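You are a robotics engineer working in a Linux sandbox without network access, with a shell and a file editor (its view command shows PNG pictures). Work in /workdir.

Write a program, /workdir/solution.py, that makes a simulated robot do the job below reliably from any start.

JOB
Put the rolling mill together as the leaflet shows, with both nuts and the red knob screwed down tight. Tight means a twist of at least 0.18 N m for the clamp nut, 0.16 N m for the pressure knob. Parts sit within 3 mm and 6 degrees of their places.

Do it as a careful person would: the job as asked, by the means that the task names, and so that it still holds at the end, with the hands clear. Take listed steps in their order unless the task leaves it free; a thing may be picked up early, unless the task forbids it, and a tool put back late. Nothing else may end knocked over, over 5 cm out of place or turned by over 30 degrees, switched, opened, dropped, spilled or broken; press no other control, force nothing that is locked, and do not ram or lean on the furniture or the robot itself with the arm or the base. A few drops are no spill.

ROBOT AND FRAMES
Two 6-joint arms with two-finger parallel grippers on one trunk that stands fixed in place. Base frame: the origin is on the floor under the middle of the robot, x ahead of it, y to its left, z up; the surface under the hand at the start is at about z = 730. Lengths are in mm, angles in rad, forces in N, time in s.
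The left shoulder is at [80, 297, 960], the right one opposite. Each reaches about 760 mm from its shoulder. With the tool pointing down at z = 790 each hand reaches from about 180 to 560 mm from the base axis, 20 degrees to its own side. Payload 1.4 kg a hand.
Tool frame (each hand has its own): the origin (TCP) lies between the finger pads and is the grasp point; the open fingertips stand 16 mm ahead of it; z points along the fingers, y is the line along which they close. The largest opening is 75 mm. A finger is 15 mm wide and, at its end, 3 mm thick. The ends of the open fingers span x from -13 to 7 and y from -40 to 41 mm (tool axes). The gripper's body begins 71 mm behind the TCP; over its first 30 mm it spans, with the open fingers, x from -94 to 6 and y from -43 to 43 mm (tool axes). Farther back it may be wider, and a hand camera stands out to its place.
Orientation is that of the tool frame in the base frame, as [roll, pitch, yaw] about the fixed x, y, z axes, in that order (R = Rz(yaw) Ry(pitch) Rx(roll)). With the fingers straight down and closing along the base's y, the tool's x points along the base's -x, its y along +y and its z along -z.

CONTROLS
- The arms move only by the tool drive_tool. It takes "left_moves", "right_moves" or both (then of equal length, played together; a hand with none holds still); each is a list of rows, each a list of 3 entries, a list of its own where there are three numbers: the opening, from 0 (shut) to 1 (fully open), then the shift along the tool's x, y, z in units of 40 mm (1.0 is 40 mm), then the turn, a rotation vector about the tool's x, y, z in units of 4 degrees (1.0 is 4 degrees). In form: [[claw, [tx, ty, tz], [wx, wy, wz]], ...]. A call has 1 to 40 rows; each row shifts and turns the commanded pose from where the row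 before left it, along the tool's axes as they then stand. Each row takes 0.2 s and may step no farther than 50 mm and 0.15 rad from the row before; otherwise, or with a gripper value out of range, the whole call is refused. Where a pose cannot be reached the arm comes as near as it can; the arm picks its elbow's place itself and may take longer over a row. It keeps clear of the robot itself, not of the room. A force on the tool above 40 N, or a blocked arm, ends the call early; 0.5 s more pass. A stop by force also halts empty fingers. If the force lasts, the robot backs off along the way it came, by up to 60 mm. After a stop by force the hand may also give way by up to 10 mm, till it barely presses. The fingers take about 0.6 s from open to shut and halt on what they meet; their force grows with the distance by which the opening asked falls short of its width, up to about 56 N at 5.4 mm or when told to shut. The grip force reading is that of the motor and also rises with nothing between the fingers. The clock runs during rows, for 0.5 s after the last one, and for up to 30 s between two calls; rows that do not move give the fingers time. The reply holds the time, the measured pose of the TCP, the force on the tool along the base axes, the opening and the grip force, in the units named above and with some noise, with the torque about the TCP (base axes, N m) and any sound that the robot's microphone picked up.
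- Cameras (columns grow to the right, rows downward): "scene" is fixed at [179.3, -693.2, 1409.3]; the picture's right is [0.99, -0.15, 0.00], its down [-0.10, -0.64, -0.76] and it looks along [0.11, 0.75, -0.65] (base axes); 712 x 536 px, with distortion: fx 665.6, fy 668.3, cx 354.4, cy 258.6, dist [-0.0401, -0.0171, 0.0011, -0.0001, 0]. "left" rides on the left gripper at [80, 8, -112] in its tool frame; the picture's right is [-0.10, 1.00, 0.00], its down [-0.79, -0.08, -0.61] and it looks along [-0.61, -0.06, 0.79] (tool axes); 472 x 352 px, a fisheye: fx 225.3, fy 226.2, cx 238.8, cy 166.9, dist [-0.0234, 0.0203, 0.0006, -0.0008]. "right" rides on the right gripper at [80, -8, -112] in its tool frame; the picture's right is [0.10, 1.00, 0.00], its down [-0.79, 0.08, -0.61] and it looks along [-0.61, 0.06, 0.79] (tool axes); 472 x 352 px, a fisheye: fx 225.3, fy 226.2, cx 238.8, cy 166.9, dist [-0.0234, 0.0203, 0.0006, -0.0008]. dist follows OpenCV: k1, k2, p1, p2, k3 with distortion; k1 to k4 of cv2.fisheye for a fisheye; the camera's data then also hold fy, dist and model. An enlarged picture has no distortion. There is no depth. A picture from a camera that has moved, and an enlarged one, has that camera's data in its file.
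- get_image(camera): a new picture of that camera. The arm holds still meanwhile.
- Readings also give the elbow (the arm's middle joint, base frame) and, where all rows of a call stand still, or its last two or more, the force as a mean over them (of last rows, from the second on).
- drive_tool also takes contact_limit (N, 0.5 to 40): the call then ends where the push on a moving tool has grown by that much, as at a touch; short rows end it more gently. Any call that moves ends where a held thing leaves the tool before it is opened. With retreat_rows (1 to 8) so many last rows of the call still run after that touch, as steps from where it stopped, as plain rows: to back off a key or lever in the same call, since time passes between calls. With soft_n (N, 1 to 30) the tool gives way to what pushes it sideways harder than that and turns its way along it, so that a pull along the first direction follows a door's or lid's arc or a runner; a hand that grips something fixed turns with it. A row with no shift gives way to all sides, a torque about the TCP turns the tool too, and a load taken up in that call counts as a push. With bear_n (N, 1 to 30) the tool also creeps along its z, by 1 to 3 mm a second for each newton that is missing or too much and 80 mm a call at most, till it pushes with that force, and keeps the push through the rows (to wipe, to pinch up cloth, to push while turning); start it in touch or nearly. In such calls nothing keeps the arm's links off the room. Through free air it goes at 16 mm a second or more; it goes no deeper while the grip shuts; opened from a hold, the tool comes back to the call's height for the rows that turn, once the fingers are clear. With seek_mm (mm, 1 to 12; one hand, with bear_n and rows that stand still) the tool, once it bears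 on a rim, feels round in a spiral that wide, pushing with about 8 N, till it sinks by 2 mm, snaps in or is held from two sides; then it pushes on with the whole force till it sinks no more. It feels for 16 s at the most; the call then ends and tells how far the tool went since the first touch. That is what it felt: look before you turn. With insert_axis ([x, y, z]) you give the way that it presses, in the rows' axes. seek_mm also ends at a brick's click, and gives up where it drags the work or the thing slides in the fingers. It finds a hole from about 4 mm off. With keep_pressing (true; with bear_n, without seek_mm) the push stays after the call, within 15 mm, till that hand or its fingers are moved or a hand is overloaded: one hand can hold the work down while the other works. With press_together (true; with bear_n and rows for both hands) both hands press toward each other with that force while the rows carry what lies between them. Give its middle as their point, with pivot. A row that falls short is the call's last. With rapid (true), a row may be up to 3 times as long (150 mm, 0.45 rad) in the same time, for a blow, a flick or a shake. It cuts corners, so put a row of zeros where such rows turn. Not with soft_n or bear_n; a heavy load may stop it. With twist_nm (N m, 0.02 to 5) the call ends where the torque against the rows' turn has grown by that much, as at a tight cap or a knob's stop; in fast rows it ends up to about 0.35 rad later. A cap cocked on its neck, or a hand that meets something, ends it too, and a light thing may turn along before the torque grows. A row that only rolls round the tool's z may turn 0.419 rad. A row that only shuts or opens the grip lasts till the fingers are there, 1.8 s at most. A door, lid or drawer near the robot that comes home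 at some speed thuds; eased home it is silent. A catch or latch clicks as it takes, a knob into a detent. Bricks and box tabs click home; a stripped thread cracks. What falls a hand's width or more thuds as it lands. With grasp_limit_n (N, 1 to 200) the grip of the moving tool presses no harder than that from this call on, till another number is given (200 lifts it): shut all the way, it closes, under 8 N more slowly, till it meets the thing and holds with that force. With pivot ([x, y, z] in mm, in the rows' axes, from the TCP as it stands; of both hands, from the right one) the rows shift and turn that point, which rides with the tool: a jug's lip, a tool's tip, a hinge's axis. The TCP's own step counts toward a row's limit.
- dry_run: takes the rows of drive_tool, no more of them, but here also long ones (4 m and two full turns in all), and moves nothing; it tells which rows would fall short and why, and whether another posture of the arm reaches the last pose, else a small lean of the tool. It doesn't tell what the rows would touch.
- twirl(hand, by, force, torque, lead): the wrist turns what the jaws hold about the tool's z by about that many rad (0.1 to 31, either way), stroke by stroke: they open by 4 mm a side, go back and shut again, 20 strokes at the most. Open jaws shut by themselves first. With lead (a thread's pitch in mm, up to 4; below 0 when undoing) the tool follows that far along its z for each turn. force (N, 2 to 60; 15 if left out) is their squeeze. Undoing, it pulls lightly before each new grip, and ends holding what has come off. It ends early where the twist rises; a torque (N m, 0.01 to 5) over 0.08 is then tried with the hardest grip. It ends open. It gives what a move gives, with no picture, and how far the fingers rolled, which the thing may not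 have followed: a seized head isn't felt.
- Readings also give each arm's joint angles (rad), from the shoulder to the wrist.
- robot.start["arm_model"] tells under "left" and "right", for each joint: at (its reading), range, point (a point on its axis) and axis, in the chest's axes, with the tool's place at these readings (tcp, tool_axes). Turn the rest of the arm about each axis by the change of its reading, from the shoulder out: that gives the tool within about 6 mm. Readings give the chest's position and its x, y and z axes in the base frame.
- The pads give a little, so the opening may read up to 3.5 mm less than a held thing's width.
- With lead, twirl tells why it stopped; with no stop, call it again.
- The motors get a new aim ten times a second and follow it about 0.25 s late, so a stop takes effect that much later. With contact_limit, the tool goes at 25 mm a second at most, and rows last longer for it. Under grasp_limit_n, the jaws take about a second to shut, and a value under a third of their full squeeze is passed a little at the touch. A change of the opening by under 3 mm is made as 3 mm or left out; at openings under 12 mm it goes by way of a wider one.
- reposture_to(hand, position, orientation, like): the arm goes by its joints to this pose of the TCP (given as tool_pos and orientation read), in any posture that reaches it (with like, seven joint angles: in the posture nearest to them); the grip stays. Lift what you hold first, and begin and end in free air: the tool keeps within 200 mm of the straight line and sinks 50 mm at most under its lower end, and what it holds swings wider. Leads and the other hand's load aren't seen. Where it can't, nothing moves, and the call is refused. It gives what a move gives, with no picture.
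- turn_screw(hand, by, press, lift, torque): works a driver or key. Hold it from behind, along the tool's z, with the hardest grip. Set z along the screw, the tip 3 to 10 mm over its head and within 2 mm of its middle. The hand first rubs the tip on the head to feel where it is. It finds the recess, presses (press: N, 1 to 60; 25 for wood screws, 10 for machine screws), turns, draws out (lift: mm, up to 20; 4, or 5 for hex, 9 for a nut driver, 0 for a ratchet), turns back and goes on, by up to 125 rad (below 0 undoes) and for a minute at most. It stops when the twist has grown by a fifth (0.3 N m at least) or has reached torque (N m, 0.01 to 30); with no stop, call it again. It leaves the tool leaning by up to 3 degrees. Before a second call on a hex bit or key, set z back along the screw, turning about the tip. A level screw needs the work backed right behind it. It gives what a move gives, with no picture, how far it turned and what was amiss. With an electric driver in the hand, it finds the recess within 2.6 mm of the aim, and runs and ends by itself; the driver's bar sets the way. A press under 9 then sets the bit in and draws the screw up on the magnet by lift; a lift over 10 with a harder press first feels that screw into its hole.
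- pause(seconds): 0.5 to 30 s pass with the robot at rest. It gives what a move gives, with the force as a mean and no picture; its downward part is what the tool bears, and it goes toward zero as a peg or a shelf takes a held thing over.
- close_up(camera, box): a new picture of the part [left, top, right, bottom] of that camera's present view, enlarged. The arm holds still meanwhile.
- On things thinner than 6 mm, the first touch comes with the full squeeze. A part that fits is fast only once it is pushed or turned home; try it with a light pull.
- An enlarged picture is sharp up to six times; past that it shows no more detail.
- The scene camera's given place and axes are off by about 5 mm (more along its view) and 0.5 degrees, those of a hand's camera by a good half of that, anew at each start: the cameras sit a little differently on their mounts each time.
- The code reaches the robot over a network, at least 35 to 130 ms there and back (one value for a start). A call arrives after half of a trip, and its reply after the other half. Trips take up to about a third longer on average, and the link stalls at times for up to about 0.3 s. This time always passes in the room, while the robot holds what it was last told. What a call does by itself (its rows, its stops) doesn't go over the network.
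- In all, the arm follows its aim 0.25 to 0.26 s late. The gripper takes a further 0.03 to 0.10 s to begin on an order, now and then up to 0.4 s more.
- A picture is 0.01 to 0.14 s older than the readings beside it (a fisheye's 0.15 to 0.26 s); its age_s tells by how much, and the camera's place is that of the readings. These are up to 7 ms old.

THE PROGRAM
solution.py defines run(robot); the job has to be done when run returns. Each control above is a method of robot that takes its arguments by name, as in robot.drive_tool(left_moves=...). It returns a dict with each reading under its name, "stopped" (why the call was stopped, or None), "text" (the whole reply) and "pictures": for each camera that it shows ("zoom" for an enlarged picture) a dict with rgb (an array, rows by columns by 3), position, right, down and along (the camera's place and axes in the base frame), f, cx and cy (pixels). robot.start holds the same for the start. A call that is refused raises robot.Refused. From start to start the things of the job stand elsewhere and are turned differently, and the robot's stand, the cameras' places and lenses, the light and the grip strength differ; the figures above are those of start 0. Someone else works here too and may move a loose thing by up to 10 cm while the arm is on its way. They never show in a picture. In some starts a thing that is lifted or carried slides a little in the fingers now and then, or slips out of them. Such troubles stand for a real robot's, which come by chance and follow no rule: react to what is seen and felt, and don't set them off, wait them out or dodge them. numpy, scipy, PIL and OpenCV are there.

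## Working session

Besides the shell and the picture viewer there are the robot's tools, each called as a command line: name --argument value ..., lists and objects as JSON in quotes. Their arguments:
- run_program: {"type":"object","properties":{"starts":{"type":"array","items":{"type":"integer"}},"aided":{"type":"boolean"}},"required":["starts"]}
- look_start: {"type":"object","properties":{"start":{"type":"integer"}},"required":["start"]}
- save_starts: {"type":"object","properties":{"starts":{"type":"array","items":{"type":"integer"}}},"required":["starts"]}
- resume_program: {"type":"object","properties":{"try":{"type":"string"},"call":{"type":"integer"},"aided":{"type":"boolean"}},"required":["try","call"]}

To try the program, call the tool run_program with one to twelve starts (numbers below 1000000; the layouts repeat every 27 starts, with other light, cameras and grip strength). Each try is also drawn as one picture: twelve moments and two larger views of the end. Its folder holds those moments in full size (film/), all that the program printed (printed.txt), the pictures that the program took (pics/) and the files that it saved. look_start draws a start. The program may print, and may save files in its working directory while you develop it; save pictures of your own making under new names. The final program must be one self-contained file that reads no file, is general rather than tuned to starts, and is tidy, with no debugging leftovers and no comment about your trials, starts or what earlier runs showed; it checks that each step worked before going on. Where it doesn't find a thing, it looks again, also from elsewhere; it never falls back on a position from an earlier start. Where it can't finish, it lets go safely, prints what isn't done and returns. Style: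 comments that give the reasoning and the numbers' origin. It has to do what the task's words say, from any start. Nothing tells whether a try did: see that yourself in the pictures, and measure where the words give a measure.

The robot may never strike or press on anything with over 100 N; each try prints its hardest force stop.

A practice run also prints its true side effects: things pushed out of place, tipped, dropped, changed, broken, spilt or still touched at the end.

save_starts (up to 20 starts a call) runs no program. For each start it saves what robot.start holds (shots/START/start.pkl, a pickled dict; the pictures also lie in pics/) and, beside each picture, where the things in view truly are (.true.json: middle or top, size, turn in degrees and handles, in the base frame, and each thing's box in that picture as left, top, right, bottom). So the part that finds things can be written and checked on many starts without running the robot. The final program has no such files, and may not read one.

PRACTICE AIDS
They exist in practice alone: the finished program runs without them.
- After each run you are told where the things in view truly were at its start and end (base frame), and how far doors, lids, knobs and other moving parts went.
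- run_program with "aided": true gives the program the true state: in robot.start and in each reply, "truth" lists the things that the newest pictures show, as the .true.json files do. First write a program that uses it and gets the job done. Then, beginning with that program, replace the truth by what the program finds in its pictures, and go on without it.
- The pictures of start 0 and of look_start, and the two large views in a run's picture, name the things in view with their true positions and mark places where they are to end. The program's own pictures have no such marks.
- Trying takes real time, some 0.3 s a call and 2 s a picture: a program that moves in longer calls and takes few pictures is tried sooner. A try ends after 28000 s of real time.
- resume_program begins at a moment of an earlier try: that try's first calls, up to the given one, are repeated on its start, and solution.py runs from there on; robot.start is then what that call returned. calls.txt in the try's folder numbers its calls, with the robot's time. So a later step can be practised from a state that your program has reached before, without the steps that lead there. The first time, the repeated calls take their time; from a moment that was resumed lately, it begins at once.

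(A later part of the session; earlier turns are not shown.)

View /workdir/view/a.png

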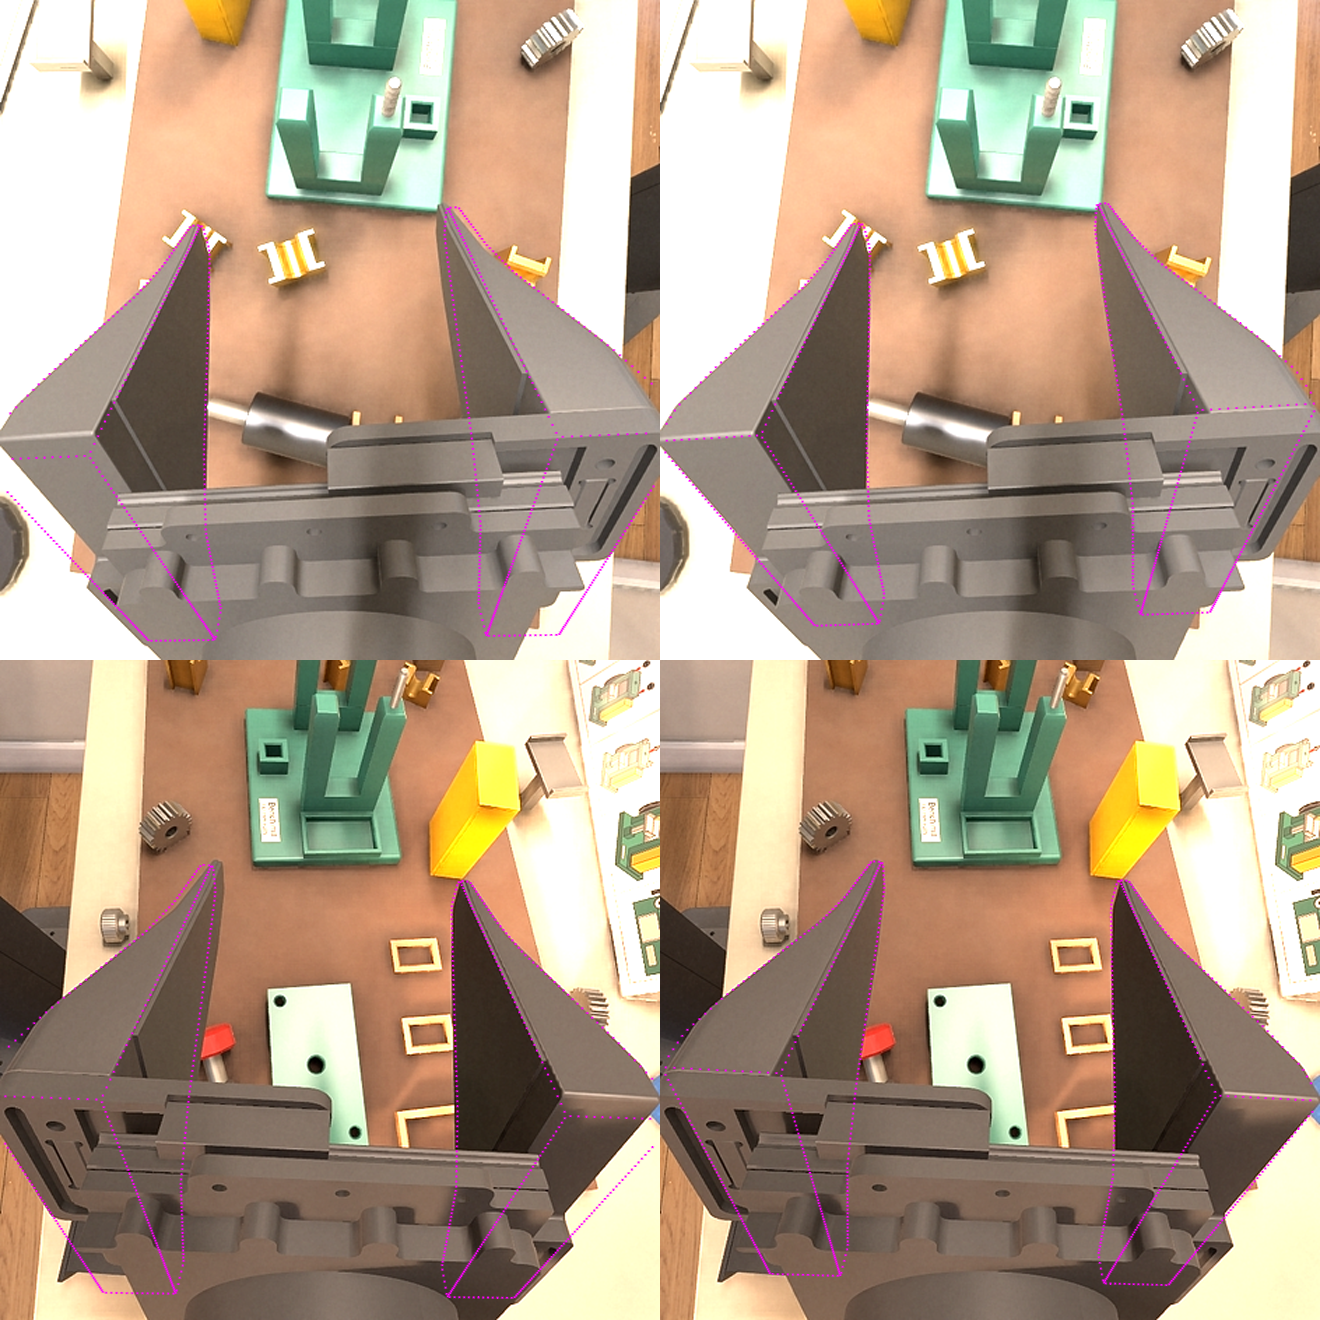

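```bash
cd /workdir && wc -l src/*.py && cat src/g_shop.py
```

```text
   246 src/a_geom.py
   228 src/b_view.py
   201 src/c_parts.py
   282 src/d_robot.py
   139 src/e_room.py
   293 src/f_find.py
   242 src/f_plan.py
   315 src/g_shop.py
   581 src/h_work.py
  2527 total


# ----------------------------------------------------------------------------------------------
# The workplace: both arms, what is known to be where, and how to get a look at it.
# The world's origin is the mill frame's, so every sight of the frame also calibrates an arm.
# ----------------------------------------------------------------------------------------------

OPEN_FINGERS = Shape(finger_pieces(1, FULL_OPENING) + finger_pieces(-1, FULL_OPENING))
# The middle of the band that a hand camera sees past its own fingers, in tool axes.
CLEAR_SIGHT = rot_y(-14) @ Z
# Hands travel above this, in case a part lies where none was seen.
LOW_THINGS = Shape([box(-205, 600, -540, 590, -60, 28)], step=500)


def calibrate(arm):
    """Joint offsets and base pose that best explain where the arm's camera saw the frame from."""
    q, seen = np.array([s[0] for s in arm.sightings]), [s[1] for s in arm.sightings]

    def base(x):
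        return shifted(turned(arm.rough_base, rot(x[9:]), np.zeros(3)), x[6:9])

    def misfit(x):
        cameras = base(x) @ forward(q + x[:6], arm.side)[0] @ arm.mount
        # What the model leaves over is about 1 mm and 0.25 degrees.
        errors = np.array([offset(a, b) for a, b in zip(cameras, seen)]) / np.repeat([1.0, 0.0044], 3)
        return np.r_[errors.ravel(), x / [0.01, 0.02, 0.02, 0.04, 0.04, 0.05, 30, 30, 5, 0.008, 0.008, 0.08]]

    x = least_squares(misfit, arm.solution, loss='soft_l1', f_scale=2, x_scale='jac').x
    arm.solution, arm.offsets, arm.base, arm.usual_base = x, x[:6], base(x), base(x)


def sight_frame(view, expected, doubt):
    """Match and pose of the frame, up to doubt mm off.  Its parallel edges trap a fit, so that starts over often."""
    rng, best, steady = np.random.default_rng(0), (0.0, expected), 0
    for k in range(50):
        shove = rng.normal(size=6) * np.repeat([doubt / 3.5, doubt / 1200], 3) * min(k, 1)
        start = nudged(best[1] if k % 3 else expected, shove)
        for T in slide_into_place(FRAME, start, view, doubt, rolls=range(-6, 7, 2)):
            T = fit(FRAME, T, [view], stiffness(30, 8), (6, 5, 4, 3, 2, 1, 0.5))[0]
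            match = edge_match(FRAME, T, view)[0]
            steady = 0 if match > best[0] + 0.02 else steady + (match > best[0] - 0.02)
            best = max(best, (match, T), key=lambda found: found[0])
        if best[0] > 0.5 and steady >= 2:
            break
    return best


def viewpoints(arm, target, distances, slant=20.0):
    """Joint angles from which the camera sees a point past the fingers, with the direction of each sight
    and a cost that favours the first distance, the given slant (degrees) and room in the joints."""
    sights = [rot_z(a) @ rot_y(t) for t in (8, 20, 32, 44, 56) for a in range(0, 360, 20)]
    axes = np.array([S @ DOWN @ rot_z(r) @ swing(CLEAR_SIGHT, Z) for S in sights for r in range(0, 360, 20)])
    sight = axes @ CLEAR_SIGHT
    found = []
    for rank, distance in enumerate(distances):
        T = np.tile(np.eye(4), (len(axes), 1, 1))
        T[:, :3, :3], T[:, :3, 3] = axes, target - distance * sight - axes @ arm.mount[:3, 3]
        q = arm.reach(T)
        ok = joint_room(q) > 0.06
        cost = rank + abs(np.degrees(np.arccos(-sight[:, 2])) - slant) / 15 + 0.1 / np.maximum(joint_room(q), 0.06)
        found.append((q[ok], sight[ok], cost[ok]))
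    return [np.concatenate(column) for column in zip(*found)]


class Part:
    """A part as it was last seen.  sure: from close by.  grip: its pose in the tool frame while it is held."""

    def __init__(self, kind, T, sure=False):
        self.kind, self.T, self.sure, self.grip, self.seat = kind, T, sure, None, None
        self.spin, self.lodged = np.eye(4), None

    def way_out(self):
        """Straight up, unless it got stuck on its way into a seat: then the rest of that way."""
        if self.lodged is None:
            return LIFT
        way = self.lodged.way + self.lodged.T[:3, 3] - self.T[:3, 3]
        return way[way @ unit(self.lodged.way[0]) > 3] if way[0] @ unit(self.lodged.way[0]) > 3 else LIFT

    def refit(self, view, T, prior, reach, tries=()):
        """Its pose near T by a view, with match and edge length.  A round part's spin only matters for
        finding its teeth or lobes again, so it is kept apart from the pose that the hand goes by."""
        tries = [U @ self.spin for U in tries]
        found, match, length = follow_up(view, self.kind.shape, T @ self.spin, prior, reach, tries)
        note('fit', view, [(self.kind.shape, found)], match, length, offset(self.kind.nearest(found, T), T))
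        T = self.kind.nearest(found, T)
        self.spin = inv(T) @ found
        return T, match, length


class Shop:
    def __init__(self, robot):
        self.robot = robot
        self.arms = left, right = Arm(robot, 'left'), Arm(robot, 'right')
        left.partner, right.partner = right, left
        self.parts, self.scenery, self.hunches = [], [], []

    def things(self, without=()):
        return self.scenery + [(p.kind.shape, p.T) for p in self.parts if p.grip is None and p not in without]

    def obstacles(self, arm, without=(), alone=False, extra=()):
        """All that the arm must keep off; alone leaves out the other arm, which can be moved away."""
        # Fingertips may come closer to the ground than to other things: its height is sure, and a touch is harmless.
        things = [(shape, shifted(T, -2 * Z) if shape in (TABLE, MAT) else T) for shape, T in self.things(without)]
        things += [(BENCH, arm.base), *extra]
        if alone:
            return Obstacles(things)
        other = arm.partner
        centres, radii = other.link_balls(other.q)
        hand = apply(other.tool(), [(-44, 0, -70), (-10, 0, -10), (30, 0, -120), (84, 0, -118), (-44, 0, -130)])
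        return Obstacles(things, (np.vstack([centres, hand]), np.r_[radii, 85, 52, 35, 32, 45]))

    def back_out(self, arm):
        """Leaves a cramped place by the way that was kept for that."""
        while arm.way_out:
            arm.follow(arm.line(arm.way_out.pop(0), 7, partly=True), 0 if arm.way_out else 3)

    def travel(self, arm, goal, opening=None):
        """Moves an arm, and what it holds, to joint angles by a free way; an empty hand may change its opening."""
        self.back_out(arm)
        arm.regain_aim()
        arm.base = arm.usual_base
        load = None if arm.held is None else apply(arm.held.grip, arm.held.kind.shape.skin)
        obstacles = self.obstacles(arm, extra=[(LOW_THINGS, HERE)])

        def clearance(q, opening=opening or arm.opening):
            return obstacles.arm_clearance(arm, q, opening, load, cap=60)

        out = runway(arm, arm.q, lambda q: clearance(q, arm.opening))
        back = runway(arm, goal, clearance)[::-1]
        way = find_way(out[-1], back[0], clearance)
        if opening:
            # The fingers keep still until they are in the open, or they could close on what they have just let go.
            if len(out) > 1:
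                arm.follow(out[1:], 0)
            arm.asked_opening, out = opening, []
        arm.follow(np.vstack([*out[1:], paced(way, 45 if load is None else 32), *back[1:], goal]))

    def park(self, arm):
        """Folds an arm up over its own end of the bench."""
        home = np.array([0.25 * arm.side, -0.35, 1.35, 1.35, 0, 0])
        if joint_distance(arm.q, home) > 40:
            self.travel(arm, home)

    def go_see(self, arm, target, distances, slant=20.0, unlike=(), part=None):
        """Takes an arm to a good place for seeing a point; unlike lists sight directions to keep away from."""
        q, sight, cost = viewpoints(arm, target, distances, slant)
        cost += joint_distance(q, arm.q) / 500
        for direction in unlike:
            cost += 4 * np.exp(-np.arccos(np.clip(sight @ direction, -1, 1)) / 0.35)
        obstacles = self.obstacles(arm)
        blockers = [thing for thing in self.things([part]) if thing[0] not in (TABLE, MAT)] + [(BENCH, arm.base)]
        points = None if part is None else apply(part.T, part.kind.shape.skin[::len(part.kind.shape.skin) // 30])
        best = (np.inf, None)
        for k in np.argsort(cost)[:600]:
            if cost[k] >= best[0]:
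                break
            eye, hidden = arm.camera(q[k])[:3, 3], 0
            if points is not None:
                hidden = np.any([s.hides(apply(inv(T), eye), apply(inv(T), points)) for s, T in blockers], 0).mean()
            if cost[k] + 12 * hidden < best[0] and obstacles.arm_clearance(arm, q[k], arm.opening) >= 28:
                best = (cost[k] + 12 * hidden, k)
        if best[1] is None:
            raise Setback(f'the {arm.name} camera cannot get a sight there')
        self.travel(arm, q[best[1]])
        return sight[best[1]]

    # -- getting one's bearings

    def get_bearings(self):
        """Finds the frame, then each camera's place on its hand and each arm's true joint angles."""
        for arm in self.arms:
            arm.base = arm.usual_base = pose(p=[0, 0, -730 + TABLE_Z])
        # Until things have been seen, all the table is taken to be piled as high as the frame.
        pile = Shape([box(170, 1000, -900, 900, -60, 150), box(590, 1000, -900, 900, 150, 260)], step=900)
        self.scenery = [(pile, HERE)]
        for arm in self.arms[::-1]:
            self.park(arm)
        base = inv(self.find_frame()) @ self.arms[0].base
        # Then it is room for the tallest part anywhere, and for the leaflet anywhere behind the mat.
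        unseen = Shape([box(-205, 260, -540, 590, TABLE_Z, 115),
                        prism([(205, 0), (355, 265), (460, 0)], -290, 290)], step=900)
        self.scenery = [(TABLE, HERE), (MAT, HERE), (WALL, HERE), (FRAME, HERE), (unseen, HERE)]
        for k, arm in enumerate(self.arms):
            for waiting in self.arms[k:]:
                waiting.base = waiting.usual_base = waiting.rough_base = base
            self.calibrate_arm(arm)
            self.park(arm)
            base = arm.base

    def find_frame(self):
        """The frame is the largest green thing; its edges tell it from the bridge plate and the leaflet."""
        for x, y in ((420, 60), (420, -160), (420, 280), (540, 60), (300, 60)):
            arm = self.arms[y < 0]
            target = np.array([x, y, 0.0])
            self.go_see(arm, target, (480, 420), slant=25)
            view = arm.look(target + box(-170, 170, -220, 220, 0, 0))
            _, _, stats, middles = cv2.connectedComponentsWithStats(grown(view.greens(), 1).astype(np.uint8))
            best = (0.5, None)
            for k in 1 + np.argsort(-stats[1:, cv2.CC_STAT_AREA])[:3]:
                centre = view.on_level(middles[k], 35)
                if stats[k, cv2.CC_STAT_AREA] < 3000 * view.scale(centre) ** 2:
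                    continue
                tries = [fit(FRAME, T, [view], stiffness(20, 5), (5, 3, 2, 1))[0] for yaw in range(-40, 41, 4)
                         for T in slide_into_place(FRAME, pose(rot_z(yaw), centre - [0, 0, 35]), view, 45)]
                rough = max(tries, key=lambda T: edge_match(FRAME, T, view)[0], default=pose(p=centre))
                best = max(best, sight_frame(view, rough, 60), key=lambda found: found[0])
                if best[1] is not None:
                    break
            self.park(arm)
            if best[1] is not None:
                R = best[1][:3, :3]
                return pose(swing(R[:, 2], Z) @ R, best[1][:3, 3] * [1, 1, 0])
        raise Setback('the frame of the mill was not found')

    def calibrate_arm(self, arm):
        """Looks at the frame in eight postures as unlike each other as can be, and at its own fingers."""
        q, _, cost = viewpoints(arm, np.array([0, -10, 55]), (330, 390, 280), slant=25)
        obstacles, used, fingers = self.obstacles(arm), [], []
        arm.sightings, arm.solution = [], np.zeros(12)
        while len(arm.sightings) < 8:
            if len(used) == 16:
                raise Setback(f'the {arm.name} camera cannot make out the frame')
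            novelty = np.min([norm((q - u) * [2, 1, 1, 1, 1, 0.6], axis=1) for u in used], 0) if used else 0
            # The readings may be 3 cm off at first, hence the wide berth.
            k = next(k for k in np.argsort(0.1 * cost - novelty)
                     if obstacles.arm_clearance(arm, q[k], FULL_OPENING, cap=50) >= 50)
            used.append(q[k])
            self.travel(arm, q[k])
            if len(fingers) < 4:
                view = arm.look(apply(arm.tool(), box(-30, 10, -62, 62, -45, 22)))
                view.T, view.blockers = arm.given_mount, [(GRIPPER_BODY, HERE)]
                fingers.append(view)
                guess = slide_into_place(OPEN_FINGERS, HERE, view, 7)[0] if len(fingers) == 1 else guess
                guess = fit(OPEN_FINGERS, guess, fingers, stiffness(3, 0.3), (3, 2, 1, 0.5), HERE, limit=800)[0]
                arm.mount = inv(guess) @ arm.given_mount
            doubt = max(25, 70 - 15 * len(arm.sightings))
            view = arm.look(FRAME.hull + np.sign(FRAME.hull - FRAME.middle) * doubt / 3)
            match, T = sight_frame(view, HERE, doubt)
            note('cal', view, [(FRAME, T)], match, offset(T, HERE))
            if match > 0.5:
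                arm.sightings.append((view.q, inv(T) @ view.T))
                calibrate(arm)

    # -- finding parts

    def loose(self):
        return [part for part in self.parts if part.seat is None and part.grip is None]

    def unseated_kinds(self):
        kinds = list(KIT)
        for part in self.parts:
            if part not in self.loose():
                kinds.remove(part.kind)
        return kinds

    def landmarks(self, parts):
        return [thing for thing in self.scenery if thing[0] is LEAFLET] + [(part.kind.shape, part.T) for part in parts]

    def survey(self, slant=20):
        """Looks over the whole table with both cameras, and notes what was seen but not made out as hunches."""
        views = []
        for arm, rows in zip(self.arms, ((425, 255, 85), (-425, -255, -85))):
            self.park(arm.partner)
            for k, y in enumerate(rows):
                for x in (-100, 30, 160)[::-1 if k % 2 else 1]:
                    with contextlib.suppress(Setback):
                        self.go_see(arm, np.array([x, y, 0.0]), (380, 430, 330), slant)
                        views.append(arm.look(lathe([(145, 10)], at=(x, y, 0))))
                        register(views[-1])
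        if not self.landmarks([]):
            self.scenery = [(TABLE, HERE), (MAT, HERE), (WALL, HERE), (FRAME, HERE), (LEAFLET, find_leaflet(views))]
        seated = [part for part in self.parts if part.seat]
        self.parts = seated + [Part(guess.kind, grounded(guess.kind.shape, guess.T))
                               for guess in search(views, self.unseated_kinds(), self.landmarks(seated))]
        for view in views:
            weigh_pixels(view, self.landmarks(self.parts))
        self.hunches = [(colour, place) for colour in ('red', 'yellow', 'green', 'grey')
                        for place in likely_places(views, colour)]
        note('SURVEY', views)

    def inspect(self, spot, radius, suspect=None):
        """Looks closely at a spot from two sides, and replaces what was believed to lie there by what does."""
        arms = sorted(self.arms, key=lambda arm: norm(apply(inv(arm.base), spot)[:2] - [60, 300 * arm.side]))
        region, views = lathe([(radius, -8), (0.7 * radius, 0.7 * radius)], at=spot, sides=8), []
        others = [part for part in self.parts if part is not suspect and part.grip is None]
        distances = np.array([170, 220, 270, 330]) + 1.2 * radius
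        for arm in arms:
            sights = []
            with contextlib.suppress(Setback):
                self.park(arm.partner)
                while len(views) < 2:
                    sights.append(self.go_see(arm, spot, distances, 28, sights, suspect))
                    views.append(arm.look(region))
                    register(views[-1])
            if len(views) == 2:
                break
        if not views:
            raise Setback('no camera can get a sight of the place')
        settled = [part for part in others if part.seat or norm(part.T[:3, 3] - spot) > radius]
        for view in views:
            view.blockers += [(FRAME, HERE)] + self.landmarks([part for part in settled if part.seat])
        found = search(views, self.unseated_kinds(), self.landmarks(settled),
                       lambda place: norm((place - spot)[:2]) < radius,
                       [part for part in self.loose() if part not in settled])
        found = [refine(guess, views) for guess in found
                 if min(coverage(view, guess.kind.shape, guess.T) for view in views) > 0.6]
        found = winners([guess for guess in found if guess.match > telling_match(guess.kind)], self.unseated_kinds())
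        # A part is sure if it shows whole, and large enough.
        found = [Part(kind, grounded(kind.shape, T), norm((T[:3, 3] - spot)[:2]) - 8 < radius - kind.shape.radius < 70)
                 for kind, T, *_ in found]
        self.parts = [part for part in self.parts if part is not suspect and (
            part not in self.loose() or all(overlap(part, new) < 0.45 for new in found))] + found
        self.hunches = [hunch for hunch in self.hunches if norm((hunch[1] - spot)[:2]) > 0.7 * radius]
        note('INSPECTED', views, found, spot, radius)
        return found
```

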